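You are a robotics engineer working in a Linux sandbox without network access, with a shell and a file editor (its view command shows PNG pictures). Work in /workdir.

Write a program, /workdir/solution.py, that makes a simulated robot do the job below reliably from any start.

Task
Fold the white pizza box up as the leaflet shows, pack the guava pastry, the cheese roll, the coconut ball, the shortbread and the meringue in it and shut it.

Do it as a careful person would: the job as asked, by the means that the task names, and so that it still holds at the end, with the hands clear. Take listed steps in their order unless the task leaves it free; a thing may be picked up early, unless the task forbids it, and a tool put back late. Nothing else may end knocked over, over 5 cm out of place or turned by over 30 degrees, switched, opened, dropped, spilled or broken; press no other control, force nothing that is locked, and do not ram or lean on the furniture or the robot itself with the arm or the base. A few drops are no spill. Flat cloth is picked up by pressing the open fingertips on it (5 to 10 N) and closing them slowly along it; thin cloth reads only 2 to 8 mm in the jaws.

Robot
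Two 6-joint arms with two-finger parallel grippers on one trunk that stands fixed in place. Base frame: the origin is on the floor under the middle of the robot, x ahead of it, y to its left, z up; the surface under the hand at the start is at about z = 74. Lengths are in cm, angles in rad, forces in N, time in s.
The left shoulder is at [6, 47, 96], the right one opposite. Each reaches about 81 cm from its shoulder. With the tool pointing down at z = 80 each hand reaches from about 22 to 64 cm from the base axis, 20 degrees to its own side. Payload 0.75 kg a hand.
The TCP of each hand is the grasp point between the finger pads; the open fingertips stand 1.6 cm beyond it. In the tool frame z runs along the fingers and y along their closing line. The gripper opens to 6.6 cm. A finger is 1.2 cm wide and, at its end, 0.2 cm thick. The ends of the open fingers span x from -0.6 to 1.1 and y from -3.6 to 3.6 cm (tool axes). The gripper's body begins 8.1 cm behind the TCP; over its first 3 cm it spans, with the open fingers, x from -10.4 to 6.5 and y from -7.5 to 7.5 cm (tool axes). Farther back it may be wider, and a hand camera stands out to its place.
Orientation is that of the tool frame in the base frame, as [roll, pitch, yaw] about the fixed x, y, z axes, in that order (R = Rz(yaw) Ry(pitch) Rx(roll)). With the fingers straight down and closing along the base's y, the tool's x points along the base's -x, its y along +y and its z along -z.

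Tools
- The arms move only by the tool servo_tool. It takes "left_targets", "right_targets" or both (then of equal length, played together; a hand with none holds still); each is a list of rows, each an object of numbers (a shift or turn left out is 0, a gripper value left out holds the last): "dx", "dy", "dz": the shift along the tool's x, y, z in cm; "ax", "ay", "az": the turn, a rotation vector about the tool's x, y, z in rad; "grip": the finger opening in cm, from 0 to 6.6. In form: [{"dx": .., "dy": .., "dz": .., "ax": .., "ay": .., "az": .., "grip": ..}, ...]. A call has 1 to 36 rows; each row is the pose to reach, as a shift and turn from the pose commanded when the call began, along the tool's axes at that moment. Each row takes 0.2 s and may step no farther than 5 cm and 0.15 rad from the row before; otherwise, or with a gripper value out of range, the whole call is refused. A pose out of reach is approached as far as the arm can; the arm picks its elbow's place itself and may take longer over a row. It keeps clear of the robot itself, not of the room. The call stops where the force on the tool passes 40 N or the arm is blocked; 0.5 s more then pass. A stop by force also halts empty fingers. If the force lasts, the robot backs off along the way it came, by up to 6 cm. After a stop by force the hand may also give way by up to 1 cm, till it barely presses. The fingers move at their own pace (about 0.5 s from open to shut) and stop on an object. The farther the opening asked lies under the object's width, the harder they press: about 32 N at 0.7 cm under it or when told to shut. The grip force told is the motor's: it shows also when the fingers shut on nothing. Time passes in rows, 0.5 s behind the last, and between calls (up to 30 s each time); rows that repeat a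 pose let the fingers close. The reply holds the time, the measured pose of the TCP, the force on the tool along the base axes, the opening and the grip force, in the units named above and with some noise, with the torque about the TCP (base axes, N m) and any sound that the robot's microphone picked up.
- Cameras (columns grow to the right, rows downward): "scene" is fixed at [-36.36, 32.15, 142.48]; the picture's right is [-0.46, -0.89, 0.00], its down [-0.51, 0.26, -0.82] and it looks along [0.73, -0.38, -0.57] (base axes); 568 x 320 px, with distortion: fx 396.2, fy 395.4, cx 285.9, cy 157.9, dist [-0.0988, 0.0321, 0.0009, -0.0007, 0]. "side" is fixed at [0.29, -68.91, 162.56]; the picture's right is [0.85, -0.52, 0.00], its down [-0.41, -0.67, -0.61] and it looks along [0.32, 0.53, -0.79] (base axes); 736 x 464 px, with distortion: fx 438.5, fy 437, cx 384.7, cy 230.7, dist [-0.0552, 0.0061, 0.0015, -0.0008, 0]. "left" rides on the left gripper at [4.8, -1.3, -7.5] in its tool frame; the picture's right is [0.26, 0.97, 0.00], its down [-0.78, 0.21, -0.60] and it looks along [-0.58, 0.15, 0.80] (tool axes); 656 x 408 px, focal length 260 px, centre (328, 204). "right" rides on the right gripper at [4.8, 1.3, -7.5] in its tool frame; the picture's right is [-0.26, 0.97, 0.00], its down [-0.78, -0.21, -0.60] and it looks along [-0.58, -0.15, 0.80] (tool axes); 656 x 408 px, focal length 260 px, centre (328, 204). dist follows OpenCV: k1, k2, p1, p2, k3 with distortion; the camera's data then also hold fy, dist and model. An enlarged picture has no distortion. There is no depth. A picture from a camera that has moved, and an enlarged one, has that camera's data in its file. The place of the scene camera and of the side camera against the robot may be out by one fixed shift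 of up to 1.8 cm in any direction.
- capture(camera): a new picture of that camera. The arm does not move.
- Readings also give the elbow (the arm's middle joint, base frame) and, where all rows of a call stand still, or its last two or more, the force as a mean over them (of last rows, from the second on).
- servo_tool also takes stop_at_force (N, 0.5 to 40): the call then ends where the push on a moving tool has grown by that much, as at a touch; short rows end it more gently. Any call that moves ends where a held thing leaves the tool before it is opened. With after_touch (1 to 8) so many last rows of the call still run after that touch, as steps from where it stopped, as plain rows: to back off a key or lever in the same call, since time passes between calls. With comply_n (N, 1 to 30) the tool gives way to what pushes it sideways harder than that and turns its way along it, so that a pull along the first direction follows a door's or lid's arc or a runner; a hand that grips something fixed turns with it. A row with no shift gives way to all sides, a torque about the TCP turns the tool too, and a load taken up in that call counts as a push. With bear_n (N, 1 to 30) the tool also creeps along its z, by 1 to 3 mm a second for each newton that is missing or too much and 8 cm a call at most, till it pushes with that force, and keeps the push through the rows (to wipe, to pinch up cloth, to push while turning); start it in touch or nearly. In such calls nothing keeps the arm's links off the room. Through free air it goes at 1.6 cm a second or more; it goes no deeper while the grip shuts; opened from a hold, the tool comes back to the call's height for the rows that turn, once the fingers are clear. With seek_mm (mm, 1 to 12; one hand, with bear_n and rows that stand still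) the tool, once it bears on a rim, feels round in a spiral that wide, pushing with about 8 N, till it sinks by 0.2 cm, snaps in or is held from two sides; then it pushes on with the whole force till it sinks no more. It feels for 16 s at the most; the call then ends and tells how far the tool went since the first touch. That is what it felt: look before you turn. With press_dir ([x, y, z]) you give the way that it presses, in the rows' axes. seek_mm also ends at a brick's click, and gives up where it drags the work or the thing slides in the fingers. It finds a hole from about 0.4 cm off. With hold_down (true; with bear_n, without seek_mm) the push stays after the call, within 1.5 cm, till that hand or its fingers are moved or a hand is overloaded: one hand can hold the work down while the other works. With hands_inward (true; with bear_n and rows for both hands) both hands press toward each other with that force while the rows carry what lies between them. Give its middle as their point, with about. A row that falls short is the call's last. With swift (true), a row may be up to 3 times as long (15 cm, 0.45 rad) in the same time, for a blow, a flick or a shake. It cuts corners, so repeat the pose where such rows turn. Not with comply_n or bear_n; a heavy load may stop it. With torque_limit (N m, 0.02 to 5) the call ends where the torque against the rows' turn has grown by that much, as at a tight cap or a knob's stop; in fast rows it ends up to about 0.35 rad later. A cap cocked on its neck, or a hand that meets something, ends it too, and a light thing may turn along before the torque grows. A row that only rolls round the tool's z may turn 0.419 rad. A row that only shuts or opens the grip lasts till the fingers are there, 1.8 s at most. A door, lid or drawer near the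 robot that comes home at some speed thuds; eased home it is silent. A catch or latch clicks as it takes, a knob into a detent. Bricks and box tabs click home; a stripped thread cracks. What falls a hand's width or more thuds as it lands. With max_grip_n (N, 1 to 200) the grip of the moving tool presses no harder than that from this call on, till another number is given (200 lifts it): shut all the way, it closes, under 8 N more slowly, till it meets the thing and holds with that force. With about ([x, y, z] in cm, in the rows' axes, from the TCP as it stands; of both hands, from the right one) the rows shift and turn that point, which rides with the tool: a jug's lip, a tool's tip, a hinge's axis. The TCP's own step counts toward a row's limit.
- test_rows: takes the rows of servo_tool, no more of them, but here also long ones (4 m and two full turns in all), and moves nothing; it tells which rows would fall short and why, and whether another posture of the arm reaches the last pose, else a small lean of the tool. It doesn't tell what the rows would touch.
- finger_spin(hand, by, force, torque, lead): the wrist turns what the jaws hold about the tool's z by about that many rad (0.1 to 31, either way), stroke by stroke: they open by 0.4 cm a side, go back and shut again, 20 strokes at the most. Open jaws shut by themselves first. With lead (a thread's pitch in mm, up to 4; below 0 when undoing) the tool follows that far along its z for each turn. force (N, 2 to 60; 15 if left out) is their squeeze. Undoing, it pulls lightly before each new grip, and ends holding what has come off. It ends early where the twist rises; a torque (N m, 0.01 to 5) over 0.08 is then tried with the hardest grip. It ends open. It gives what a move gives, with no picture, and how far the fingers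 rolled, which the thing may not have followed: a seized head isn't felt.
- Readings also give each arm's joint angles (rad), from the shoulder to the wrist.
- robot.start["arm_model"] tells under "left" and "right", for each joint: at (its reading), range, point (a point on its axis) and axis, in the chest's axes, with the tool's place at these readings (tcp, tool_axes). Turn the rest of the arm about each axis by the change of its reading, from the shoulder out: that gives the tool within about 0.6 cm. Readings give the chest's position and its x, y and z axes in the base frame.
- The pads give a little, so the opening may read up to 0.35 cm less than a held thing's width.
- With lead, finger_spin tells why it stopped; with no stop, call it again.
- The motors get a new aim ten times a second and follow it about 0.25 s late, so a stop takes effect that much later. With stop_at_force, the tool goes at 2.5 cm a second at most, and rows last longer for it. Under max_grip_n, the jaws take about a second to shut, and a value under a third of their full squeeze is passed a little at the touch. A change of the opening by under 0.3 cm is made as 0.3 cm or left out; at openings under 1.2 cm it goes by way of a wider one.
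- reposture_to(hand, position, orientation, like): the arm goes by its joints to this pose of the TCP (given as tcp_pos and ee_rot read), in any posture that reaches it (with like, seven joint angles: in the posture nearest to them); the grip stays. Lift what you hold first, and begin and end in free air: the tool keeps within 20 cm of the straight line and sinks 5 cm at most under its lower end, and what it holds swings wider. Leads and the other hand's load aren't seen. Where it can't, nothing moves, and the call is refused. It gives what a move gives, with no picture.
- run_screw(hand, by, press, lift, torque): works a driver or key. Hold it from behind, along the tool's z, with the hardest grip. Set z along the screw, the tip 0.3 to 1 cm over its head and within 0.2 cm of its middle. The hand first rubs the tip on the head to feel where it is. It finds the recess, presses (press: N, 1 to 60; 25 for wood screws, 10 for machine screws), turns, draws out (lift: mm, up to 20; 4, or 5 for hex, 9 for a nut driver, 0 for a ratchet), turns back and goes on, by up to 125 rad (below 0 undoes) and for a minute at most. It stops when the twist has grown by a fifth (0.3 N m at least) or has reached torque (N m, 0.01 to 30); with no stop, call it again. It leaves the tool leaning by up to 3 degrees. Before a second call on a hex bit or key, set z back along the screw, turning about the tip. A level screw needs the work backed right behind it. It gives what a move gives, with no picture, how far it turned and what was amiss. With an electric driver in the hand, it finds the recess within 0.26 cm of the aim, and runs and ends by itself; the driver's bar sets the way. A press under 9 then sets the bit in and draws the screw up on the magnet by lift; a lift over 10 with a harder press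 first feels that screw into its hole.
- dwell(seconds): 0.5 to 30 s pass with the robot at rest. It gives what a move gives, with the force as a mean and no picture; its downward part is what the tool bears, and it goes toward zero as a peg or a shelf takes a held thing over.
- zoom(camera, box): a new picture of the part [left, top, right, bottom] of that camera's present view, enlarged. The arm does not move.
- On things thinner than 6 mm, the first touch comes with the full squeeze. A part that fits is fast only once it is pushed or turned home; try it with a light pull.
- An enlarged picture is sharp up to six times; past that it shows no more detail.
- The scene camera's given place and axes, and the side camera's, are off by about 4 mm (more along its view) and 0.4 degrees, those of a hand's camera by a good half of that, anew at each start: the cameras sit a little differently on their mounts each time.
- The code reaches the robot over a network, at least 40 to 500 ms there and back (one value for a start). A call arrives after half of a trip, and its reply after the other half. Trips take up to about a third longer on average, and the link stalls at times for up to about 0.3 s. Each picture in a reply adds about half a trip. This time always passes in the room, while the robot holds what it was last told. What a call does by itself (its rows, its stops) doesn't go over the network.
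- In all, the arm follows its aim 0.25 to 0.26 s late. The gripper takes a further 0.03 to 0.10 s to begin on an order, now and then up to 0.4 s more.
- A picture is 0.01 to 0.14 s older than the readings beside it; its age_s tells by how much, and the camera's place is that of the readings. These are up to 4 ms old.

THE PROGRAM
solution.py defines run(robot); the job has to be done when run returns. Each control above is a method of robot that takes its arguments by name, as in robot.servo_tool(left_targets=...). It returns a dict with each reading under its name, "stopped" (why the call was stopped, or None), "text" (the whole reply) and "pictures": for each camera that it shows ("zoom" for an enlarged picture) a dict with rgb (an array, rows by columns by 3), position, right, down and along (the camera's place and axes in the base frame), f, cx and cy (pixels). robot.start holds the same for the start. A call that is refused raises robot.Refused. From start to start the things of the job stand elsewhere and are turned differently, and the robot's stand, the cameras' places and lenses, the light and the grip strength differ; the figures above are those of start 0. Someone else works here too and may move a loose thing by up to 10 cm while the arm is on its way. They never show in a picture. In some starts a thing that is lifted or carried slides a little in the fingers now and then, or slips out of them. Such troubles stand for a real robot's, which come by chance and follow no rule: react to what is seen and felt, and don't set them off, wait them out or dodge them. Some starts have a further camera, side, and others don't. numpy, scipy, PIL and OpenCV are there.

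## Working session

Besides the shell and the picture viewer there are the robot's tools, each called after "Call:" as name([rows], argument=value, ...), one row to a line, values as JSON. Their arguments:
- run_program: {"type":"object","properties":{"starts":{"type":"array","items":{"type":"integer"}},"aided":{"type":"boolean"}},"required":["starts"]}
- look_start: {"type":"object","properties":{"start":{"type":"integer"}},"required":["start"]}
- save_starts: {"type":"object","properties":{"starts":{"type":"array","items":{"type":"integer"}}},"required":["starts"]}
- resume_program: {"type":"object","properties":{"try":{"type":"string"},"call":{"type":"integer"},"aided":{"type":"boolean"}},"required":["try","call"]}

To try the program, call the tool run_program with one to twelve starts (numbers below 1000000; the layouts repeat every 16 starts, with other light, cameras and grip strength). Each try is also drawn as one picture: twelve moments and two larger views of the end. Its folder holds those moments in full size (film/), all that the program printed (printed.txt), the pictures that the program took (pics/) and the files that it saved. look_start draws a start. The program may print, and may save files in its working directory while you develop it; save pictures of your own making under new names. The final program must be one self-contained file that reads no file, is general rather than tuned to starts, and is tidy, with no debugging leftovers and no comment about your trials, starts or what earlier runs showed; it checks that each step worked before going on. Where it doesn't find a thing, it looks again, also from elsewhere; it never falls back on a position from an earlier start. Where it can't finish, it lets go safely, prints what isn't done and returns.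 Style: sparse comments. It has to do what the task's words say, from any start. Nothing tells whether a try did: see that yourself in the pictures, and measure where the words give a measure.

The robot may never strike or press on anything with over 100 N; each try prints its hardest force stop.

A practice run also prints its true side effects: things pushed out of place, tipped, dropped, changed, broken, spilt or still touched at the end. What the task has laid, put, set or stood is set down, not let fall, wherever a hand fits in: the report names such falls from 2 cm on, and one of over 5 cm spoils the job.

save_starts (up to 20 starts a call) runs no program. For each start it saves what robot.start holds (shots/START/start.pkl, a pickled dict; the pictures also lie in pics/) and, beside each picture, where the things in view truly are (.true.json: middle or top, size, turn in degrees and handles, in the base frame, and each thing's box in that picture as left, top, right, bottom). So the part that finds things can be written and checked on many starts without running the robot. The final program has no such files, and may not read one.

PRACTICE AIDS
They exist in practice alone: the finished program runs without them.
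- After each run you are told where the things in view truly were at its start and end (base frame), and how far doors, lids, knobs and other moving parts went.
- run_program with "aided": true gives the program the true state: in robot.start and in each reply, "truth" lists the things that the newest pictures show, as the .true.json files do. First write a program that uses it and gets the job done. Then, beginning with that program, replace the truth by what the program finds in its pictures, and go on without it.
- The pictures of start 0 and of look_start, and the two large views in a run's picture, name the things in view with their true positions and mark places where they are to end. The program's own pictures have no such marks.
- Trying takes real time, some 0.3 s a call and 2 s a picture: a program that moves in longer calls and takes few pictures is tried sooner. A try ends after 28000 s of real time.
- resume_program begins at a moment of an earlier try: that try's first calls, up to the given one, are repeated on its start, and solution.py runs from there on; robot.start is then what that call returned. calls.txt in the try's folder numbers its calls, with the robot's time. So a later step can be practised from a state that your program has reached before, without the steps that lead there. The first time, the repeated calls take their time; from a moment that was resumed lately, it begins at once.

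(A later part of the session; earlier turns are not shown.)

```bash
cd /workdir; cat dev/pack.py
```

```text
from lid import *
from pastry import *

INSIDE = np.array([[-9.9, -8.5], [9.9, 7.7]])
PLACES = np.array([(x, y) for x in (-6.2, 0, 6.2) for y in (3.4, -4.2)])
SPOTS = np.stack(np.meshgrid(np.arange(-7.7, 7.8, 0.7), np.arange(-6.3, 5.7, 0.7)), -1).reshape(-1, 2)
LEANS = (0, 10, 18, 25, 31, 37, 43)
CARRYING, GENTLE = 6.0, 3.0


class Relief:
    """The heights of the box and the pastries, widened by a margin."""
    CELL, CORNER = 0.2, np.array([0.0, -100.0])

    def __init__(self, box, folds, pastries, margin):
        self.z = np.zeros((500, 800), np.float32)
        for name, F in list(panel_frames(folds).items())[1:]:
            poly, (n, d) = np.array(PANELS[name][3]), PRISMS[name]
            P = np.stack(np.meshgrid(*(np.arange(a, b, 0.12) for a, b in zip(poly.min(0), poly.max(0))), (-0.13, 0.13)), -1).reshape(-1, 3)
            P = apply(box @ F, P[(P @ n.T < d + 0.01).all(1)])
            np.maximum.at(self.z, self.cells(P), P[:, 2] - TABLE)
        for name, place in pastries.items():
            for ring in pastry_points(name, place).reshape(-1, len(COMPASS), 3):
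                top = cv2.fillConvexPoly(np.zeros_like(self.z), np.c_[self.cells(ring)[::-1]].astype(np.int32), ring[0, 2] - TABLE + 0.5)
                self.z = np.maximum(self.z, top)
        k = 2 * round(margin / self.CELL) + 1
        self.z = cv2.dilate(self.z, cv2.getStructuringElement(cv2.MORPH_ELLIPSE, (k, k)))
        self.z += margin * (self.z > 0)

    def cells(self, P):
        ij = np.clip(((P[..., :2] - self.CORNER) / self.CELL).round().astype(int), 0, np.array(self.z.shape) - 1)
        return ij[..., 0], ij[..., 1]

    def clears(self, P):
        return (P[..., 2] - TABLE > self.z[self.cells(P)]).all(-1)


def grasp(place, yaw, lean):
    """The hand's pose round a pastry, leaning back toward its camera."""
    R, rise = upright(yaw, lean, yaw + 180), 0.45 + 0.45 * np.sin(np.radians(lean))
    return frame(R, np.array([*place[:2], TABLE + FOOT + rise]) + 0.5 * R[:, 2] * [1, 1, 0])


def hand_points(T, opening):
    return apply(T, np.vstack([HULL[::2], fingers(opening)]))


class Packer(Shutter):
    def __init__(self, robot):
        super().__init__(robot)
        self.loose, self.packed, self.last, self.vacated = {}, {}, {}, []

    def pastries(self, but=None):
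        B = self.box()
        inside = {n: np.r_[apply(B, [*p[:2], 0])[:2], p[2] + self.x[BOX][2]] for n, p in self.packed.items()}
        return {n: p for n, p in {**self.loose, **inside}.items() if n != but}

    def reliefs(self, but):
        return [Relief(self.box(), self.folds, self.pastries(but), margin) for margin in (0.2, 0.5, 0.9)]

    def picks(self, side, name, lean, reliefs):
        """Yaws at which a hand can take a pastry, each with a cost."""
        width, length, radius = PASTRIES[name][:3]
        place, arm = self.loose[name], self.arms[side]
        period, found = 10 if 2 * radius == length else 90 if width == length else 180, {}
        for turn in range(0, 360, 10):
            yaw, askew = np.degrees(place[2]) + 90 + turn, min(turn % period, -turn % period)
            T = grasp(place, yaw, lean)
            room = askew <= 20 and arm.slack(T) > 0.8 and sum(r.clears(hand_points(T, min(WIDE, width + 1.8))) for r in reliefs)
            if room and self.reaches(side, T) and self.reaches(side, raised(T, CARRYING)):
                found[yaw] = 0.8 * (3 - room) + 0.3 * max(0, 3 - arm.slack(T)) + askew ** 2 / 300
        return found

    def puts(self, name, lean, reliefs):
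        """Places and yaws at which a pastry can be let go in the box, cheapest first."""
        width, B, found = PASTRIES[name][0], self.box(), []
        free = [p for p in PLACES if all(np.linalg.norm(p - q[:2]) > 3.5 for q in self.packed.values())]
        away = np.linalg.norm(SPOTS[:, None] - (free or PLACES), axis=2).min(1)
        spots = apply(B, np.c_[SPOTS, 0 * away]) * [1, 1, 0]
        for yaw in np.degrees(self.x[BOX][2]) + np.arange(0, 360, 15):
            body = pastry_points(name, (0, 0, np.radians(yaw - 90)))
            P = np.vstack([hand_points(grasp((0, 0), yaw, lean), width + 0.9), body + 0.1 * UP])
            flat = (body @ B[:3, :3])[:, :2]
            fits = np.flatnonzero(((SPOTS + flat.min(0) > INSIDE[0]) & (SPOTS + flat.max(0) < INSIDE[1])).all(1))
            for relief, cost in zip(reliefs, (3, 0.7, 0)):
                fits = fits[relief.clears(spots[fits, None] + P[P[:, 2] < TABLE + 15])]
                found += [(cost + 0.6 * away[i] ** 1.5, spots[i], yaw) for i in fits]
        return sorted(found, key=lambda f: f[0])

    def first_put(self, side, lean, puts):
        """The cheapest of these puts that a hand reaches."""
        for cost, spot, yaw in puts:
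            T = grasp(spot, yaw, lean)
            slack = self.arms[side].slack(T)
            if slack > 1.2 and self.reaches(side, T) and self.reaches(side, raised(T, CARRYING)):
                return cost + (0.08 * min(slack, 12) if side == 'left' else 0.8), spot, yaw
        return None

    def plan_carry(self, name, relay=None):
        """The best hand, lean and yaw to take a pastry with, and where and at what yaw to put it."""
        reliefs, plans = self.reliefs(name), []
        for lean in LEANS:
            if plans and min(p[0] for p in plans) < 0.07 * lean:
                break
            picks = {side: self.picks(side, name, lean, reliefs) for side in CAL}
            if relay is not None:
                puts = [(0, relay, yaw) for yaw in range(0, 360, 15)
                        if reliefs[1].clears(np.vstack([hand_points(grasp(relay, yaw, lean), WIDE), pastry_points(name, (*relay, np.radians(yaw - 90)))]))]
            else:
                puts = self.puts(name, lean, reliefs) if any(picks.values()) else []
            for side in filter(picks.get, CAL):
                put = self.first_put(side, lean, puts)
                if put:
                    more, yaw = min((c + abs((y - put[2] + 180) % 360 - 180) / 200, y) for y, c in picks[side].items())
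                    plans.append((put[0] + more + 0.07 * lean, side, lean, yaw, *put[1:]))
        return min(plans, key=lambda p: p[0])[1:] if plans else None

    def spot(self, view):
        """Note the pastries that a picture shows, in the box or outside it."""
        seen = spot_pastries(view, self.camera(view))
        for name, place in list(seen.items()):
            known = [n for n, p in self.pastries().items() if np.linalg.norm(place[:2] - p[:2]) < 2]
            if place[3] > 0.22 and known:
                if name not in known:
                    del seen[name]
                continue
            for other, p in self.pastries().items():
                if other == name or np.linalg.norm(place[:2] - p[:2]) < 2:
                    self.loose.pop(other, None), self.packed.pop(other, None)
            P = apply(inv(self.box()), pastry_points(name, place))[:, :2]
            if ((P > INSIDE[0] - 0.6) & (P < INSIDE[1] + 0.6)).all():
                self.packed[name] = np.r_[P.mean(0), place[2] - self.x[BOX][2]]
            else:
                self.loose[name] = place[:3]
            self.last[name] = place[:2]
        self.note_seen(view.side, seen)
        return seen

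    def note_seen(self, side, seen):
        pass

    def look_at(self, side, point, turn=0.0, distance=31.0):
        """Point a hand's camera at a place on the table, if the arm can."""
        x, y = np.array(point) - self.arms[side].point[1][:2]
        yaw = np.degrees(np.arctan2(y, x))
        for lean in (0, 12, 24):
            R = upright(yaw + turn, lean, yaw + 180)
            T = frame(R, np.array([*point, TABLE]) - R @ (MOUNT[side][:3, 3] - TIP + distance * np.array([-0.29, -0.04 * MOUNT[side][1, 3], 0.96])))
            if self.arms[side].slack(T) > 3 and self.reaches(side, T):
                self.use(side)
                self.hop(side, T, WIDE, 18)
                return True
        return False

    def find_pastries(self):
        """Look over the table, and in and round the box, until every pastry is accounted for."""
        middle = self.x[BOX][:2]
        places = [('left', p) for n, p in self.last.items() if n not in self.pastries()]
        places += [('left', p) for p in ((40, 20), (47, 11), (32, 20), (56, 18), middle + [0, 13])]
        places += [('right', middle + d) for d in ((0, 0), (-2, 12), (14, 4), (16, -14), (-4, -22))]
        for turn, distance in ((0, 31), (70, 27), (-70, 24)):
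            for side, point in places:
                if len(self.pastries()) == len(PASTRIES):
                    return
                if self.look_at(side, point, turn, distance):
                    self.spot(self.shot(side))

    def close_in(self, side, name, lean, yaw, trust):
        """Stand over a pastry and measure it. Gives the pose to grasp it in, or None if it isn't there."""
        first = self.loose[name]
        period = np.pi / (1 + (name == 'guava pastry')) if 2 * PASTRIES[name][2] != PASTRIES[name][1] else 1e-3

        def aim():
            turned = (self.loose[name][2] - first[2] + period / 2) % period - period / 2
            return grasp(self.loose[name], yaw + np.degrees(turned), lean), abs(turned)

        for back in (9.0, 4.8, 9.0):
            self.hop(side, aim()[0] @ frame(p=[0, 0, -back]), WIDE, 8 * (back > 5))
            seen = name in self.spot(self.shot(side))
            if not seen and back > 5 and not trust:
                self.loose.pop(name, None)
            if name not in self.loose or np.linalg.norm((self.loose[name] - first)[:2]) > 2 or aim()[1] > 0.3:
                return None
            if seen and back < 5:
                break
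        return aim()[0]

    def reach_down(self, side, above, T, opening=None):
        self.move(side, [(above, opening)], 2)
        self.learn(side)
        return self.move(side, [(above, opening), (T, opening)], 1.2)

    def set_down(self, side, T):
        arm = self.arms[side]
        self.reach_down(side, raised(T, 1.5), T)
        held = arm.opening > 1.2
        opening = min(WIDE, arm.opening + 0.9)
        self.note('down', side)
        self.move(side, [(T, opening)] * 3 + [(raised(T, 2), opening), (raised(T, CARRYING), opening)], 1.5)
        self.load = None
        return held

    def put_back(self):
        self.hop(self.load, raised(self.origin, CARRYING), None, CARRYING)
        self.set_down(self.load, self.origin)

    def carry(self, name, plan, trust, relay=False):
        side, lean, take, spot, yaw = plan
        arm, (width, length, *_) = self.arms[side], PASTRIES[name]
        self.use(side)
        T = self.close_in(side, name, lean, take, trust)
        if T is None or not self.reaches(side, T):
            return
        self.reach_down(side, T @ frame(p=[0, 0, -3.5]), T, min(WIDE, width + 1.8))
        self.move(side, [(T, 0)] * 11, max_grip_n=GENTLE)
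        self.note('taken', side)
        origin = self.loose.pop(name)
        if not 1.2 < arm.opening < min(6.3, width + 1.3):
            self.move(side, [(T, WIDE)] * 3 + [(raised(T, CARRYING), WIDE)])
            return
        self.move(side, [(raised(T, 1), 0), (raised(T, CARRYING), 0)], 1.5)
        self.load, self.origin = side, T
        for attempt in range(4):
            if arm.opening > 1.2:
                self.hop(side, self.above(side, raised(grasp(spot, yaw, lean), CARRYING), 6 * (attempt == 2)), None, CARRYING)
            self.note('carried', side)
            if arm.opening < 1.2:
                self.load = None
                return
            B = self.box()
            if not relay and not self.glance([self.shot(side)], drift=0.5):
                continue
            moved = np.linalg.norm(gap(B, self.box()) * [1, 1, 0, 0, 0, 10]) > 1.2
            if not moved:
                place = self.box() @ inv(B) @ grasp(spot, yaw, lean)
                if self.set_down(side, place) and not relay:
                    self.packed[name] = np.r_[apply(inv(B), [*spot[:2], 0])[:2], np.radians(yaw - 90) - self.x[BOX][2]]
                    self.vacated.append(origin[:2])
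                self.hop(side, self.above(side, raised(place, CARRYING), 4), WIDE)
                self.spot(self.shot(side))
                return
            put = self.first_put(side, lean, self.puts(name, lean, self.reliefs(name)))
            if put is None:
                break
            _, spot, yaw = put
        self.put_back()
        self.park('left')
        self.overview()

    def check_packed(self):
        """Look into the box; a pastry that doesn't show there is looked for outside."""
        seen = set()
        for turn in (0, 60, -60):
            if seen != set(PASTRIES) and self.look_at('right', self.x[BOX][:2], turn, 29) and self.see():
                seen |= set(self.spot(self.seen[0]))
        doubtful = {n: self.packed.pop(n) for n in set(self.packed) - seen}
        self.find_pastries()
        self.packed.update({n: p for n, p in doubtful.items() if n not in self.pastries()})
        return not self.loose

    def pack(self):
        tries = dict.fromkeys(PASTRIES, 0)
        for _ in range(22):
            if len(self.packed) == len(PASTRIES) and self.check_packed():
                return
            self.find_pastries()
            shoulder = self.arms['left'].point[1][:2]
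            names = sorted(self.loose, key=lambda n: -max(60, np.linalg.norm(self.loose[n][:2] - shoulder)) - PASTRIES[n][1] + 3 * tries[n])
            name, plan = next(((n, p) for n in names for p in [self.plan_carry(n)] if p), (None, None))
            relay = plan is None
            if relay:
                spots = sorted(self.vacated, key=lambda p: np.linalg.norm(p - self.arms['right'].point[1][:2]))
                name, plan = next(((n, p) for n in names for s in spots[:3] if np.linalg.norm(s - self.loose[n][:2]) > 4
                                   for p in [self.plan_carry(n, s)] if p), (None, None))
            if plan is None:
                break
            self.note(f'plan {name} {plan[:2]} {plan[2]:.0f} {plan[4]:.0f} {np.round(plan[3][:2], 1)}')
            self.carry(name, plan, tries[name] % 2 == 1, relay)
            tries[name] += 1
        if len(self.packed) < len(PASTRIES):
            raise Unfinished('not packed: ' + ', '.join(n for n in PASTRIES if n not in self.packed))
```

```bash
cd /workdir; cat dev/hands.py; cat dev/arm.py
```

```text
from scene import *

WIDE = 6.6
SIDES = ('side+', 'side-')
PLATFORM = (18.6, 92.5)
STEEP = 2.8
BODY = np.array([(x, y, z) for x, y in ((-4.0, 7.5), (-4.0, -7.5), (3.0, 7.5), (3.0, -7.5), (6.0, 2.5), (6.0, -2.5))
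                 for z in (-9.7, -12.7)] + [(x, y, -20.0) for x in (-3.5, 3.5) for y in (-3.5, 3.5)]
                + [(-10.7, y, z) for y in (-2.4, 2.4) for z in (-11.5, -16.0)])
FLANKS = np.vstack([BODY] + [(x, s * y, z) for x in (-2, 2) for s in (1, -1) for y, z in ((5.0, -3.5), (6.3, -6.6))])


def shell(*spans):
    P = np.stack(np.meshgrid(*(np.linspace(a, b, int((b - a) / 1.2) + 2) for a, b in spans)), -1).reshape(-1, 3)
    return P[((P == P.min(0)) | (P == P.max(0))).any(1)]


HULL = np.vstack([shell((-4.3, 2.7), (-7.5, 7.5), (-12.7, -9.7)), shell((3.4, 6.2), (-2.7, 2.7), (-11.5, -8.7)),
                  shell((-10.7, -4.3), (-2.4, 2.4), (-16.2, -11.4)), shell((-3.8, 3.8), (-3.5, 3.5), (-25, -12.7))])
FINGER = np.array([(x * (0.5 - 0.28 * z), y * (0.2 - 0.44 * z) - (1 - y) * 0.094 * z, z) for z in np.arange(-9, 0.1, 1.0)
                   for x in (-1, -0.5, 0, 0.5, 1) for y in (0, 0.5, 1)]).clip([-2.6, 0, -10], [2.1, 3, 0])


def fingers(opening, beyond=0.0):
    P = FINGER[FINGER[:, 2] <= -beyond] + [0, opening / 2, 0]
    return np.vstack([P, P * [1, -1, 1]])


def leeway(folds, T, opening, beyond=3.0):
    """Room between the box or the table and a hand posed in the box's frame; the fingers' ends don't count."""
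    P = apply(T, np.vstack([HULL, fingers(opening, beyond)]))
    room = [P[:len(HULL), 2].min() - 2.5]
    for name, F in list(panel_frames(folds).items())[1:]:
        n, d = PRISMS[name]
        room.append((apply(inv(F), P) @ n.T - d).max(1).min() - 0.4)
    return min(room)


class Unfinished(Exception):
    pass


def upright(yaw=0.0, lean=0.0, toward=90.0):
    """Hand pointing down, turned by yaw; its top leans toward a compass direction (degrees)."""
    way = np.array([np.cos(np.radians(toward)), np.sin(np.radians(toward)), 0])
    return rv(np.cross(UP, way) * np.radians(lean)) @ rv(UP * np.radians(yaw)) @ DOWN


PARK = {'right': frame(upright(0), (30, -48, 102)), 'left': frame(upright(-50), (31, 27, 100))}


def raised(T, by):
    return frame(p=by * UP) @ T


def box_at(place):
    return frame(rv(UP * place[2]), [*place[:2], TABLE])


def off_platform(T):
    P = apply(T, BODY)
    return bool(((P[:, 0] > PLATFORM[0]) | (P[:, 2] > PLATFORM[1])).all())


class Hands(Rig):
    """Moving about over the table and keeping track of the box."""

    def __init__(self, robot):
        super().__init__(robot)
        self.learnt = set()
        self.fixed = {n for n in FOLDS if 'ear' not in n}
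        self.tall = np.zeros(GRID.shape[:2])

    def note(self, tag, side='right'):
        pass

    def reaches(self, side, T):
        P = apply(T, FLANKS)
        tall = self.tall[cells(P)]
        return off_platform(T) and ((tall == 0) | (P[:, 2] - TABLE > tall)).all() and self.arms[side].posture(T) is not None

    def above(self, side, T, by):
        """A pose raised by this much, or as far as the arm reaches."""
        return next((P for P in (raised(T, k) for k in np.arange(by, 0, -1.5))
                     if self.arms[side].slack(P) > 1 and self.arms[side].posture(P) is not None), T)

    def hop(self, side, T, opening=None, height=8.0):
        """Go to a pose by way of a height that clears the box's walls."""
        arm = self.arms[side]
        now = arm.pose(arm.aim)
        far = np.linalg.norm(gap(now, T) * [1, 1, 0, 4, 4, 4]) > 1.5
        before, after = ([self.above(side, P, TABLE + height - P[2, 3])] if far and P[2, 3] < TABLE + height - 1.2 else [] for P in (now, T))
        for _ in range(3):
            if self.travel(side, before + after + [T], opening):
                return
            self.move(side, [(self.above(side, arm.pose(arm.aim), 4), None)])
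            before = []
        raise Unfinished(f'the {side} hand is blocked')

    def park(self, side):
        self.hop(side, PARK[side], WIDE, 20)

    def use(self, side):
        """Get the other hand out of the way."""
        other = 'left' if side == 'right' else 'right'
        if np.linalg.norm(self.arms[other].pose()[:3, 3] - PARK[other][:3, 3]) > 5:
            self.park(other)

    def rivals(self, guesses=({},), places=None):
        """States to fit from: each set of changed folds at each place of the box."""
        out = []
        for guess in guesses:
            for place in [self.x[BOX]] if places is None else places:
                x, P = self.x.copy(), self.P.copy()
                x[BOX.stop - len(place):BOX.stop] = place
                for name, angle in guess.items():
                    i = FOLD.start + FOLDS.index(name)
                    P[i, :] = P[:, i] = 0
                    x[i], P[i, i] = angle, 36
                out.append((x, P))
        return out

    def contest(self, views, states, reaches):
        return max(filter(None, (self.fit(views, *s, reaches) for s in states)), key=lambda f: f['score'], default=None)

    def scan(self, views, best, name):
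        """Try one fold at every angle. Gives the better fit, and whether the pictures tell that fold."""
        angles, moving, totals = np.arange(-28 if 'ear' in name else -4, 101, 4), family(name), 0
        for view, pose in zip(views, best['poses']):
            still = Canvas(view).add(pose, best['folds'], [n for n in PANELS if n not in moving])
            totals += np.array([view.evidence.weigh(still.copy().add(pose, {**best['folds'], name: a}, moving))[0]
                                for a in (best['folds'][name], *angles)])
        if totals.max() > totals[0] + 15:
            i, x, P = FOLD.start + FOLDS.index(name), best['x'].copy(), best['before'].copy()
            x[i], P[i, :], P[:, i] = angles[totals[1:].argmax()], 0, 0
            P[i, i] = 9
            best = max(best, self.fit(views, x, P, (6, 4, 3)) or best, key=lambda f: f['score'])
        return best, totals[1:][abs(angles - best['folds'][name]) > 13].max() < totals.max() - 15

    def best_fit(self, views, states, tested=(), least=30):
        """Keep the best fit if it is good and tells the tested folds; panels that aren't found are tried at other folds."""
        best, told = self.contest(views, states, (24, 16, 10, 6, 4, 3)), True
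        if best and best['count'] > least and best['share'] > 0.4:
            for name in tested:
                best, clear = self.scan(views, best, name)
                told &= clear
            for name in dict.fromkeys(n for m in best['missing'][:2] for n in (m, PANELS[m][0])):
                if name not in {'base', *self.fixed, *tested} and set(family(name)) & set(best['missing']):
                    best = self.scan(views, best, name)[0]
        self.seen = (views[-1], best)
        if best and told and best['count'] > least and best['share'] > (0.55 if self.load else 0.66) and best['surprise'] < 30:
            self.store(best['x'], best['P'])
            return True
        return False

    def fix(self, folds):
        for name, angle in folds.items():
            self.expect(name, angle, 0.5)
        self.fixed |= set(folds)

    def fit_among(self, places, views, guesses, tested, least):
        """Settle the box's place first, and then its folds."""
        rough = self.contest(views[:1], self.rivals([guesses[len(guesses) // 2]], places), (40, 24, 16, 10, 6, 4, 3))
        return bool(rough) and self.best_fit(views, self.rivals(guesses, [rough['x'][:BOX.stop]]), tested, least)

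    def search(self, views, guesses=({},), tested=(), turn=45, moved=True):
        """Find the box anywhere in a picture."""
        x, P = self.x.copy(), self.P.copy()
        place = locate(self, views[0], {**self.folds, **guesses[len(guesses) // 2]}, np.radians(np.arange(-turn, turn + 1, 3)))
        steps = [(0, 0, 0), (2, 0, 0.08), (-2, 0, -0.08), (0, 3, -0.08), (0, -3, 0.08), (2, -3, -0.12), (-2, 3, 0.12)]
        if moved:
            self.x[BOX] = place
            self.P[BOX, :] = self.P[:, BOX] = 0
            self.loosen(3, 0.1)
        if self.fit_among(place + steps, views, guesses, tested, 80):
            return True
        self.store(x, P)
        return False

    def overview(self, guesses=({},)):
        """Look for the box from high up, from several places if need be."""
        if self.arms['left'].pose()[1, 3] < 12 and self.arms['left'].opening > 6:
            self.park('left')
        for x, y, yaw in ((30, -28, 0), (36, -18, 0), (32, -42, 0), (38, -30, 90), (26, -15, 0)):
            self.hop('right', frame(upright(yaw), (x, y, TABLE + 29)), WIDE, 29)
            if self.search([self.shot('right')], guesses):
                return
        raise Unfinished('the box is not to be seen')

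    def glance(self, views, guesses=({},), drift=1.0, tested=()):
        """Update the box's place from pictures; guesses are rival sets of changed folds."""
        self.loosen(drift, 0.03 * drift)
        self.P[FOLD, FOLD] += np.diag([2.0 * (abs(a) > 2 and n not in self.fixed) for n, a in self.folds.items()])
        places = [np.r_[apply(self.box(), step)[:2], self.x[BOX][2]] for step in ((2, 0, 0), (-2, 0, 0), (0, 2, 0), (0, -2, 0))]
        return (self.best_fit(views, self.rivals(guesses), tested) or self.fit_among(places, views, guesses, tested, 30)
                or self.search(views, guesses, tested, 21))

    def see(self, guesses=({},), drift=1.0):
        if self.glance([self.shot('right')], guesses, drift):
            return True
        self.overview(guesses)
        return False

    def facing(self, point, yaw, height=19.0):
        """A stand from which the right hand's camera looks obliquely at a point of the box."""
        way = rv(UP * np.radians(yaw))[:, 0]
        return self.box() @ frame(upright(yaw, 10, yaw + 180), np.array([*point, height]) - 7 * way)

    def inspect(self, stands, guesses, tested=(), least=1, height=8.0):
        """Look from one stand after another, until the pictures together tell the tested folds."""
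        views = []
        for T in stands:
            if self.reaches('right', T):
                self.hop('right', T, WIDE, height)
                views.append(self.shot('right'))
                if len(views) >= least and self.glance(views, guesses, 1.3, tested):
                    return
        if not (views and self.glance(views, guesses, 0.1)):
            self.overview(guesses)

    def stand_over(self, pose_of, height=8.0):
        """Bring the right hand to a pose given in terms of the box, until a look confirms its place."""
        for attempt in range(5):
            T = pose_of()
            self.hop('right', T, WIDE, height)
            close = self.see()
            if np.linalg.norm(gap(T, pose_of())[:3]) < 1.5 and (close or attempt):
                return None if close else self.hop('right', pose_of(), WIDE, height)
        raise Unfinished('the box does not stay in its place')

    def survey(self):
        """Find the box, learn the right arm's errors on it and map the free part of the table."""
        self.x[BOX] = 38, -25, 0
        self.overview()
        middle, views = np.array([np.clip(self.x[BOX][0], 36, 41), np.clip(self.x[BOX][1], -32, -22), TABLE]), []
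        for offset, yaw, lean, toward in (((0, -8, 22), 0, 15, 180), ((2, -14, 17), 90, 0, 0), ((-6, 2, 11), 90, 25, -20),
                                          ((4, 14, 16), -90, 15, 150), ((-2, 6, 10), 0, 0, 0)):
            self.hop('right', frame(upright(yaw, lean, toward), middle + offset), WIDE)
            self.see(drift=0.02)
            views.append(self.seen[0])
            self.note('survey')
        self.map_table(views)

    def map_table(self, views):
        free = np.zeros(GRID.shape[:2], np.uint8)
        for view in views:
            free |= on_table(view, self.camera(view), [surfaces(view)[1] & (view.hidden == 0)])[0]
        rows = free[:, (GRID[0, :, 1] > -70) & (GRID[0, :, 1] < 0)].sum(1) > 12
        self.table_edge = GRID[rows.argmax(), 0, 0]
        free[GRID[..., 0] < self.table_edge + 2] = 1
        for poly in self.outline(self.x[BOX]):
            cv2.fillPoly(free, [np.round((poly - GRID[0, 0])[:, ::-1] / CELL).astype(np.int32)], 1)
        free = cv2.morphologyEx(free, cv2.MORPH_CLOSE, np.ones((5, 5), np.uint8))
        count, label, stats, _ = cv2.connectedComponentsWithStats(1 - free)
        blocked = (stats[:, cv2.CC_STAT_AREA] * CELL ** 2 > 120)[label] & (label > 0)
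        self.room = cv2.distanceTransform((~blocked).astype(np.uint8), cv2.DIST_L2, 5) * CELL
        P = apply(inv(self.box()), np.dstack([GRID, self.room]))
        leaflet = cv2.dilate((blocked & (P[..., 0] > 15) & (P[..., 1] < 21) & (GRID[..., 1] > -70)).astype(np.uint8), np.ones((3, 3), np.uint8))
        self.tall = np.minimum(cv2.distanceTransform(leaflet, cv2.DIST_L2, 5) * CELL * STEEP, 28)

    def outline(self, place):
        F, B = panel_frames(self.folds), box_at(place)
        return [apply(B @ F[n], np.c_[v[3], np.zeros(len(v[3]))])[:, :2] for n, v in PANELS.items()]

    def clearance(self, places):
        """Free table round the parts of the box that lie low, at each of these places."""
        P = place_samples(panel_frames(self.folds), S_PANEL, S_POINT)
        P = P[P[:, 2] < 1.5][::3]
        c, s = np.cos(places[:, 2:]), np.sin(places[:, 2:])
        return self.room[cells(places[:, None, :2] + np.dstack([c * P[:, 0] - s * P[:, 1], s * P[:, 0] + c * P[:, 1]]))].min(1)

    def let_go(self, side='right', opening=WIDE, by=6.5):
        arm = self.arms[side]
        T = arm.pose(arm.aim)
        self.move(side, [(T, opening), (raised(T, 0.5), opening), (raised(T, by), opening)])
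        self.learn(side)

    def back_off(self, side, by, opening=None):
        """Draw a hand back along its fingers, as far as the arm allows."""
        arm = self.arms[side]
        T = arm.pose(arm.aim)
        way = [P for P in (T @ frame(p=[0, 0, -k]) for k in np.arange(0, by + 0.1, 1.0)) if arm.posture(P) is not None]
        if way:
            self.move(side, [(way[0], opening), (way[-1], opening)])

    def make_room(self, want, suits, margin=2.5):
        """Unless the hands reach all that they need to, bring the box to the nearest free place where they do."""
        def fits(place):
            return suits(box_at(place))

        def good(place):
            way = self.clearance(np.linspace(self.x[BOX], place, 6))
            return (way.min() >= min(way[0], 0.4) and all(fits(place + slip) for slip in ((0, 0, 0), (-0.5, 0, 0), (0.5, -0.7, 0)))
                    and (self.handle(SIDES, place) or self.foothold(place) is not None))

        for _ in range(4):
            if fits(self.x[BOX]):
                return True
            turns = [self.x[BOX][2], *np.radians([-8, -4, 0, 4, 8] if max(map(self.folds.get, SIDES)) > 55 else [])]
            steps = np.stack(np.meshgrid(np.arange(-7, 7.1, 0.5), np.arange(-19.5, 12.1, 1.5), turns), -1).reshape(-1, 3)
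            places = steps + [*want, 0]
            room = self.clearance(places)
            cost = np.linalg.norm(steps * [1, 0.4, 12], axis=1) + 2.5 * np.maximum(0, margin - room)
            order = [i for i in cost.argsort() if room[i] > 0.4 and places[i, 0] > self.table_edge + 7][:2000]
            place = next(filter(good, places[order]), None)
            if place is None:
                return False
            self.shift_box(place)
        return fits(self.x[BOX])

    def can_take(self, hold, place):
        return all(self.reaches('right', raised(B @ hold, k)) for B in (self.box(), box_at(place)) for k in (0, 5.5))

    def handle(self, names, place):
        """A raised side, and a pose on it, by which the box can be taken to a place."""
        holds = [(n, frame(upright(90), (11.15 if n == 'side+' else -11.15, y, 2.3))) for n in names for y in (-3, 4) if self.folds[n] > 55]
        return next(((n, H) for n, H in holds if self.can_take(H, place)), None)

    def foothold(self, place):
        """A pose on the base by which the box can be dragged to a place."""
        return next((H for H in (frame(upright(0), (x, 0, THICK)) for x in (3, 0, -3)) if self.can_take(H, place)), None)

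    def carry_box(self, name, hold, place):
        """Pinch a side, which also sets it upright, and take the box to a place."""
        above = frame(p=(np.sign(hold[0, 3]) * 3 * np.cos(np.radians(self.folds[name])), 0, 5.5)) @ hold
        self.stand_over(lambda: self.box() @ above)
        A, B = self.box() @ hold, self.box() @ hold if place is None else box_at(place) @ hold
        self.move('right', [(raised(self.box() @ above, -4), WIDE), (A, 4), (A, 2), (A, 1), (A, 0), (A, 0), (raised(A, 0.15), 0)], 2, max_grip_n=200)
        self.move('right', [(raised(B, 0.15), 0)], 1.5, 0.06)
        self.move('right', [(B, 1), (B, 2.5), (B, 4), (raised(B, 5.5), WIDE)])
        self.learn('right')
        self.x[BOX] = self.x[BOX] if place is None else place
        self.note('carried box')
        self.see([{} if name in self.fixed else {name: max(self.folds[name], 81)}], 1.3)

    def shift_box(self, place):
        """Carry the box by a raised side, or drag it under the fingertips while it is flat."""
        handle = self.handle(SIDES, place)
        if handle:
            return self.carry_box(*handle, place)
        H = self.foothold(place)
        self.stand_over(lambda: raised(self.box() @ H, 7))
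        A, B = self.box() @ H, box_at(place) @ H
        way = (B - A)[:3, 3] / (np.linalg.norm((B - A)[:3, 3]) + 1e-6)
        down = np.r_[-12 * UP, 0, 0, 0]
        pull = down + np.r_[5 * way, 0, 0, 0]
        self.move('right', [(raised(A, 0.5), WIDE), (A, WIDE, down), (A, WIDE, pull), (B, WIDE, pull), (B, WIDE, down)], 1.5, 0.04)
        self.let_go()
        self.x[BOX] = place
        self.note('dragged')
        self.see(drift=1.3)
from model import *

TABLE = 74.0
TIP = np.array([0.3, 0.0, 1.6])
DOWN = np.diag([-1.0, 1.0, -1.0])
JOINTS = [0, 1, 3, 4, 5, 6]
STIFFNESS = 100 * np.array([74.0, 230, 222, 47, 170, 10])
MOUNT = {'left': frame(rv([-0.543, -0.418, 1.264]), [4.76, -1.258, -7.504]),
         'right': frame(rv([-0.448, -0.582, 1.760]), [4.775, 1.262, -7.464])}


def inv(T):
    return frame(T[:3, :3].T, -T[:3, :3].T @ T[:3, 3])


def gap(A, B):
    """Shift and turn that take pose A to pose B, in the outer frame's axes."""
    return np.r_[B[:3, 3] - A[:3, 3], rvec(B[:3, :3] @ A[:3, :3].T)]


def nudge(T, d):
    return frame(rv(d[3:]) @ T[:3, :3], T[:3, 3] + d[:3])


class Arm:
    """Kinematics of one arm. Poses are those of the point between the fingertips."""

    def __init__(self, side, start):
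        m = start['arm_model'][side]
        chest = frame(np.array(start['chest axes']).T, start['chest position'])
        self.side = side
        self.at = np.array(m['at'])[JOINTS]
        self.range = np.array(m['range'])[JOINTS]
        self.point = apply(chest, np.array(m['point'])[JOINTS])
        self.axis = np.array(m['axis'])[JOINTS] @ chest[:3, :3].T
        self.axis /= np.linalg.norm(self.axis, axis=1)[:, None]
        self.cross = [np.cross(np.eye(3), a) for a in self.axis]
        self.home = chest @ frame(Rot.from_matrix(np.array(m['tool_axes']).T).as_matrix(), m['tcp'])
        self.cal = np.zeros(15)
        self.band = np.radians([0.2, 0.55, 0.5, 0.25, 0.2, 0.35])
        self.bias = np.zeros(6)
        self.doubt = np.tile(np.diag(np.radians([0.4, 0.15]) ** 2), (6, 1, 1))
        self.read(start)
        self.settle()
        self.grip = self.opening

    def settle(self):
        """Take the reading as the command, as the robot does after a stop."""
        self.aim, self.sent = self.q.copy(), self.chain(self.q)[0]
        self.way, self.push, self.led = np.zeros(6), np.zeros(6), np.zeros(6)
        self.doubt[:, 0, 0] += np.radians(0.4) ** 2

    def lead(self, q, push):
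        """How far the joints' commands must lie ahead for a force and torque at the tips."""
        if not push.any():
            return np.zeros(6)
        T, J, _ = self.chain(q)
        return J.T @ np.r_[push[:3], push[3:] + np.cross(T[:3, :3] @ TIP, push[:3])] / STIFFNESS

    def chain(self, q):
        R, p = np.eye(3), np.zeros(3)
        axes, points = np.zeros((6, 3)), np.zeros((6, 3))
        for i, a in enumerate(q - self.at):
            axes[i], points[i] = R @ self.axis[i], R @ self.point[i] + p
            K = self.cross[i]
            R = R @ (np.eye(3) + np.sin(a) * K + (1 - np.cos(a)) * K @ K)
            p = points[i] - R @ self.point[i]
        T = frame(R, p) @ self.home
        return T, np.vstack([np.cross(axes, T[:3, 3] - points).T, axes.T]), points

    def invert(self, T, q, steps=12):
        for _ in range(steps):
            now, J, _ = self.chain(q)
            e = gap(now, T) * [1, 1, 1, 20, 20, 20]
            if e @ e < 1e-5:
                break
            J = J * np.array([1, 1, 1, 20, 20, 20])[:, None]
            step = np.linalg.solve(J.T @ J + 0.05 * np.eye(6), J.T @ e)
            q = q + step / max(1.0, abs(step).max() / 0.4)
        return q, np.linalg.norm(e)

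    def read(self, reply):
        s = self.side
        T = frame(Rot.from_euler('xyz', reply[s + '_ee_rot']).as_matrix(), reply[s + '_tcp_pos'])
        joints = np.array(reply[s + '_joint angles'])[JOINTS]
        self.q = (joints + self.invert(T, joints)[0]) / 2
        self.opening = reply[s + '_opening']
        self.force = np.array(reply[s + '_wrist_force'])

    def tool(self, q, cal=None):
        cal = self.cal if cal is None else cal
        return frame(p=cal[12:]) @ self.chain(q + cal[:6])[0]

    def camera(self, cal, q):
        return self.tool(q, cal) @ nudge(MOUNT[self.side], np.r_[cal[6:9], cal[9:12]])

    def pose(self, q=None):
        return self.tool(self.q if q is None else q) @ frame(p=TIP)

    def solve(self, T, q, steps=12):
        q, miss = self.invert(frame(p=-self.cal[12:]) @ T @ frame(p=-TIP), q + self.cal[:6], steps)
        return q - self.cal[:6], miss

    def allows(self, q):
        return bool((q > self.range[:, 0] + 0.04).all() and (q < self.range[:, 1] - 0.04).all() and q[2] > 0.36 and q[4] > 0.17)

    def slack(self, T):
        """About how far the wrist would lie within the arm's length."""
        return 61.5 - np.linalg.norm(T[:3, 3] - 21.6 * T[:3, 2] - self.point[1])

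    def spans(self, T):
        return self.slack(T) > 0

    def posture(self, T):
        """Joint angles for a pose with the elbow up and the wrist not flipped, or None."""
        if not self.spans(T):
            return None
        wrist = T[:3, 3] - 21.6 * T[:3, 2] - self.point[1]
        swing = np.arctan2(wrist[1], wrist[0]) * np.sign(self.axis[0][2])
        q = np.array([swing, 0.3, 1.3, 0.0, 1.5, 0.0])
        q[5] = rvec(self.pose(q)[:3, :3].T @ T[:3, :3])[2]
        q, miss = self.solve(T, q, 40)
        q[5] = (q[5] + np.pi) % (2 * np.pi) - np.pi
        return q if miss < 0.1 and self.allows(q) else None
```

```bash
cd /workdir; sed -n '/^class OutOfReach/,/def camera/p' dev/rig.py | head -190; grep -n "def \|^class " dev/rig.py
```

```text
class OutOfReach(Exception):
    pass
10:def sample(img, uv):
15:def finger_edges(opening):
26:def finger_mask(view, mount, opening, loaded=False):
41:class Edges:
44:    def __init__(self, view):
54:    def profile(self, uv, n, kind, reach):
64:    def match(self, uv, n, kind, reach):
75:class Rig:
76:    def __init__(self, robot):
87:    def box(self, x=None):
92:    def folds(self):
95:    def expect(self, name, angle, spread):
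101:    def loosen(self, shift, turn):
104:    def store(self, x, P):
109:    def eye(self, view, x):
112:    def camera(self, view):
115:    def shot(self, side):
121:    def label(self, side, view):
128:    def fit_mount(self, side, view):
134:            def pixels(d, pts=E[:, :3]):
160:    def fit(self, views, guess, P, reaches):
165:        def offsets(x):
168:        def unpack(y, i):
179:        def measure(i, view, reach):
185:            def misfit(y):
212:    def plan(self, arm, path, speed=2.5, spin=0.11):
237:    def targets(self, arm, rows):
250:    def send(self, plans, onward=True, **options):
275:    def move(self, side, path, speed=2.5, spin=0.11, **options):
278:    def route(self, side, poses, opening=None, straight=True):
294:    def travel(self, side, poses, opening=None, speed=3.8):
305:    def learn(self, side):
316:    def error(self, side):
321:class OutOfReach(Exception):
```

```bash
cd /workdir; for s in 63 62 60; do echo == $s; grep -n -B7 'TROUBLE pack' runs/052_start$s/log.txt | cut -c1-190 | head -26; done
```

```text
== 63
233-   spot l #359 coc (50.7 24.3 0) m0.02 e(-0.5 -0.3) | che (48.5 12.8 126) m0.07 e(-0.3 -0.5) | mer (58.0 29.1 0) m0.10 e(-0.5 -0.0)
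234-plan cheese roll ('left', 0) 396 4 [31.1 -6.3] #359 t883 r (-4.2 -34.6 28.6) (-4.7 -41.2 28.6) e(-0.3 0.1 0.6) F(3 1 1) w6.60/0 box(31.8 -10.8 3.0 0.0 0.0) flap=75 fear+=90 top=82 front=
235-   spot l #361 sho (57.9 19.0 0) m0.06 e(-0.3 0.0) | gua (43.1 19.9 36) m0.14 e(-0.7 -0.1) | che (48.5 13.0 129) m0.08 e(-0.3 -0.3) | mer (58.0 29.3 0) m0.12 e(-0.6 0.2)
236-   spot l #363 sho (57.9 19.1 0) m0.05 e(-0.3 0.1) | che (48.5 13.1 126) m0.07 e(-0.3 -0.2)
237-taken     #366 t895 l (18.3 22.6 0.7) (19.6 20.5 0.7) e(0.1 -0.0 -0.1) F(2 -3 3) w2.50/3 box(31.8 -10.8 3.0 0.0 0.0) fear+=90 flap=75 front=90 top=82 inner=97 side+=89 wing-=93
238-carried   #368 t899 l (-0.6 4.7 6.9) (-0.7 2.2 6.8) e(-0.6 -0.1 -0.0) F(-6 15 1) w2.50/3 box(31.8 -10.8 3.0 0.0 0.0) top=82 inner=97 front=90 fear-=90 fear+=90 side-=89 side+=89 bear-=90
239-   ok l #369 n75 s0.79 u1 at(31.7 -10.2 4.1) off(-0.1 0.6 1.1) 
240:TROUBLE packing the pastries: OutOfReach('left hand: [31.5 -6.7 76.4]') #369 t899 r (-4.5 -34.2 28.6) (-5.0 -40.8 28.6) e(-0.4 0.1 0.6) F(2 1 0) w6.60/0 box(31.8 -10.8 3.0 0.0 0.0) top=8
--
243-   spot l #381 coc (50.5 24.3 0) m0.03 e(-0.6 -0.3) | che (48.3 13.2 126) m0.08 e(-0.4 -0.6) | mer (57.9 29.0 0) m0.09 e(-0.6 -0.1)
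244-plan cheese roll ('left', 0) 396 4 [31.  -6.3] #381 t920 r (-3.9 -34.5 28.2) (-4.4 -41.1 28.2) e(0.0 0.2 0.2) F(1 1 0) w6.60/0 box(31.8 -10.8 3.0 0.0 0.0) flap=75 fear+=90 top=82 wing-=9
245-   spot l #383 sho (57.9 19.1 0) m0.06 e(-0.2 0.1) | gua (43.1 20.0 36) m0.14 e(-0.6 -0.0) | che (48.4 13.6 126) m0.07 e(-0.3 -0.3) | mer (57.9 29.3 0) m0.13 e(-0.6 0.2)
246-   spot l #385 sho (58.0 19.2 0) m0.05 e(-0.1 0.2) | che (48.5 13.6 126) m0.07 e(-0.2 -0.3)
247-taken     #388 t932 l (18.3 23.1 0.7) (19.7 20.9 0.7) e(0.1 0.0 -0.1) F(2 -2 3) w2.60/2 box(31.8 -10.8 3.0 0.0 0.0) fear+=90 flap=75 front=90 top=82 inner=97 side+=89 wing-=93
248-carried   #390 t937 l (0.0 4.8 6.5) (0.0 2.5 6.4) e(0.0 0.1 -0.4) F(-5 15 1) w2.30/5 box(31.8 -10.8 3.0 0.0 0.0) top=82 inner=97 front=90 fear+=90 fear-=90 side+=89 side-=89 bear+=90 bea
249-   ok l #391 n65 s0.80 u1 at(31.6 -10.2 4.1) off(-0.2 0.6 1.1) 
250:TROUBLE packing the pastries: OutOfReach('left hand: [31.4 -6.7 76.4]') #391 t937 r (-4.1 -34.1 28.2) (-4.6 -40.7 28.1) e(0.0 0.2 0.1) F(1 2 -0) w6.60/0 box(31.8 -10.8 3.0 0.0 0.0) top=8
--
253-   spot l #403 che (48.2 13.3 126) m0.07 e(-0.5 -0.6) | coc (50.6 24.4 0) m0.03 e(-0.6 -0.3) | mer (57.9 29.2 0) m0.11 e(-0.6 -0.0)
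254-plan cheese roll ('left', 0) 396 4 [31.1 -6.2] #403 t957 r (-3.8 -34.9 28.0) (-4.3 -41.4 28.0) e(0.2 -0.1 0.0) F(3 0 1) w6.60/0 box(31.8 -10.8 3.0 0.0 0.0) flap=75 fear+=90 wing-=93 top=
255-   spot l #405 sho (57.8 19.1 0) m0.06 e(-0.3 0.0) | che (48.2 13.6 126) m0.07 e(-0.4 -0.3) | mer (57.9 29.3 0) m0.14 e(-0.7 0.1)
256-   spot l #407 sho (57.9 19.2 0) m0.05 e(-0.2 0.1) | che (48.3 13.7 126) m0.07 e(-0.4 -0.2)
257-taken     #410 t970 l (18.1 23.0 0.6) (19.2 21.1 0.6) e(0.0 0.0 -0.2) F(2 -4 3) w2.25/4 box(31.8 -10.8 3.0 0.0 0.0) fear+=90 flap=75 front=90 top=82 inner=97 side+=89 wing-=93
258-carried   #412 t974 l (-0.3 4.9 6.3) (-0.3 2.6 6.3) e(-0.3 0.3 -0.6) F(-6 12 -0) w2.30/5 box(31.8 -10.8 3.0 0.0 0.0) top=82 inner=97 front=90 fear+=90 fear-=90 side+=89 side-=89 bear+=90
259-   ok l #413 n71 s0.81 u1 at(31.7 -10.1 4.1) off(-0.1 0.7 1.1) 
260:TROUBLE packing the pastries: OutOfReach('left hand: [31.5 -6.6 76.4]') #413 t974 r (-4.0 -34.5 28.0) (-4.5 -41.0 27.9) e(0.1 -0.1 -0.0) F(-0 0 0) w6.60/0 box(31.8 -10.8 3.0 0.0 0.0) top
== 62
217-   spot r #333 gua (59.4 -4.1 72) m0.15 e(0.2 0.6)
218-plan cheese roll ('left', 37) 332 270 [ 32.1 -18.7] #333 t880 r (23.0 8.7 4.8) (29.2 6.8 4.9) e(-0.2 0.2 -0.1) F(-9 -6 2) w6.59/0 box(30.8 -14.3 0.0 0.0 0.0) side+=89 fear+=90 bear+=90 t
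219-   spot l #336 che (61.1 3.1 72) m0.08 e(-0.3 -0.3) | gua (59.0 -5.1 75) m0.13 e(-0.1 -0.4)
220-   spot l #338 che (61.0 3.1 72) m0.12 e(-0.4 -0.4)
221-taken     #341 t898 l (29.9 18.4 1.1) (28.7 16.1 1.1) e(0.0 -0.1 0.0) F(-6 5 3) w2.51/3 box(30.8 -14.3 0.0 0.0 0.0) flap=76 fear+=90 side+=89 wing-=94 wing+=94 front=90 top=81
222-carried   #343 t902 l (1.0 -4.6 7.3) (-1.5 -4.6 7.2) e(-0.3 -0.1 0.1) F(-6 13 1) w2.51/3 box(30.8 -14.3 0.0 0.0 0.0) back=28 bear-=90 bear+=90 top=81 side-=89 side+=89 inner=98 front=90 
223-   ok l #344 n166 s0.81 u7 at(32.1 -15.0 -0.1) off(1.3 -0.7 -0.1) top=85!81 inner=95!98
224:TROUBLE packing the pastries: OutOfReach('left hand: [ 32.  -19.5  76.6]') #344 t902 r (-2.0 -29.9 27.8) (-2.0 -36.5 27.7) e(-0.0 -0.1 -0.3) F(3 -0 1) w6.59/0 box(30.8 -14.3 0.0 0.0 0.0)
== 60
222-   spot l #336 sho (48.9 12.1 0) m0.05 e(0.2 -0.6) | coc (53.8 19.7 0) m0.03 e(0.3 -0.4) | gua (48.7 26.8 42) m0.07 e(0.3 -0.3) | mer (58.9 12.6 0) m0.10 e(0.2 -0.6)
223-plan meringue ('left', 18) 300 300 [ 31.7 -13.9] #336 t929 r (-2.2 -34.8 28.5) (-2.1 -41.4 28.4) e(-0.3 0.2 0.4) F(3 -0 1) w6.60/0 box(32.2 -9.8 0.0 0.0 0.0) flap=72 fear+=90 top=82 fron
224-   spot l #338 mer (58.7 12.6 0) m0.12 e(0.0 -0.6)
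225-   spot l #340 mer (58.9 12.5 0) m0.14 e(0.1 -0.7)
226-taken     #343 t943 l (29.3 22.6 1.0) (25.9 20.7 1.0) e(0.2 -0.2 -0.0) F(2 -0 2) w3.98/5 box(32.2 -9.8 0.0 0.0 0.0) flap=72 fear+=90 side+=89 wing-=94 wing+=94 front=89 top=82
227-carried   #345 t948 l (1.7 -3.4 6.7) (-1.8 -5.3 6.6) e(-0.1 -0.0 -0.3) F(-7 15 -0) w3.98/5 box(32.2 -9.8 0.0 0.0 0.0) back=27 bear-=90 bear+=92 side-=89 side+=89 top=82 inner=97 front=89
228-   ok l #346 n125 s0.77 u2 at(31.8 -10.0 -0.0) off(-0.4 -0.2 -0.0) bear-=83!90
229:TROUBLE packing the pastries: OutOfReach('left hand: [ 31.9 -14.3  76.5]') #346 t948 r (-2.2 -34.5 28.4) (-2.2 -41.1 28.4) e(-0.4 0.2 0.4) F(1 0 0) w6.60/0 box(32.2 -9.8 0.0 0.0 0.0) bac
--
370-   spot l #537 coc (53.3 20.3 0) m0.03 e(0.2 -0.6) | gua (47.8 27.5 42) m0.07 e(0.4 -0.5)
371-plan coconut ball ('left', 18) 360 0 [37.7 -6.7] #537 t1330 r (-1.6 -35.0 28.0) (-1.6 -41.5 28.0) e(0.1 0.2 0.0) F(2 1 2) w6.60/0 box(32.2 -9.8 0.0 0.0 0.0) flap=72 wing+=94 fear+=90 top
372-   spot l #539 coc (53.3 20.4 0) m0.03 e(0.2 -0.5)
373-   spot l #541 coc (53.4 20.4 0) m0.02 e(0.2 -0.5)
374-taken     #544 t1345 l (22.4 31.5 1.0) (22.4 27.7 1.1) e(0.2 -0.2 0.1) F(1 -1 1) w3.73/4 box(32.2 -9.8 0.0 0.0 0.0) flap=72 fear+=90 wing+=94 front=89 top=82 inner=97 side+=89
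375-carried   #546 t1351 l (6.6 4.7 6.6) (6.6 1.0 6.6) e(0.2 0.1 -0.4) F(-6 14 1) w3.73/4 box(32.2 -9.8 0.0 0.0 0.0) side+=89 fear+=90 top=82 inner=97 front=89 bear+=92 fear-=90 back=27 side
376-   ok l #547 n43 s0.81 u1 at(31.5 -10.0 0.2) off(-0.7 -0.2 0.2) back=31!27 bear-=-25
377:TROUBLE packing the pastries: OutOfReach('left hand: [37.9 -7.2 75. ]') #548 t1353 r (-1.6 -34.6 27.9) (-1.7 -41.2 27.9) e(-0.1 0.1 -0.1) F(2 1 -0) w6.60/0 box(32.2 -9.8 0.0 0.0 0.0) sid
--
380-   spot l #560 coc (53.1 20.5 0) m0.03 e(0.2 -0.6)
381-plan guava pastry ('left', 10) 312 348 [38. -6.] #560 t1377 r (-3.5 -36.0 28.1) (-3.9 -42.6 28.0) e(0.0 0.1 0.0) F(3 -0 2) w6.60/0 box(32.6 -8.8 3.0 0.0 0.0) flap=72 wing-=94 fear+=90 wi
382-   spot l #562 coc (53.2 20.4 0) m0.03 e(0.3 -0.8) | gua (47.9 27.3 42) m0.06 e(0.5 -0.8)
383-   spot l #564 coc (53.2 20.3 0) m0.04 e(0.3 -0.8) | gua (47.9 27.2 42) m0.07 e(0.5 -0.8)
384-taken     #567 t1391 l (19.7 36.0 1.0) (16.4 33.4 1.0) e(0.1 -0.1 0.0) F(-5 2 1) w4.17/3 box(32.6 -8.8 3.0 0.0 0.0) flap=72 fear+=90 wing-=94 wing+=94 front=89 top=82 inner=97
385-carried   #569 t1396 l (7.3 4.2 6.6) (6.2 0.2 6.6) e(0.4 0.1 -0.3) F(-6 13 0) w4.17/3 box(32.6 -8.8 3.0 0.0 0.0) side+=89 fear+=90 top=82 inner=97 front=89 bear+=91 fear-=90 back=27 side
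386-   ok l #570 n46 s0.66 u1 at(31.9 -8.9 3.0) off(-0.7 -0.1 0.0) back=30!27 bear-=-25
387:TROUBLE packing the pastries: OutOfReach('left hand: [38.2 -6.5 76.4]') #570 t1396 r (-3.8 -35.5 28.0) (-4.2 -42.1 28.0) e(-0.0 0.1 0.0) F(2 0 0) w6.60/0 box(32.6 -8.8 3.0 0.0 0.0) side+
```

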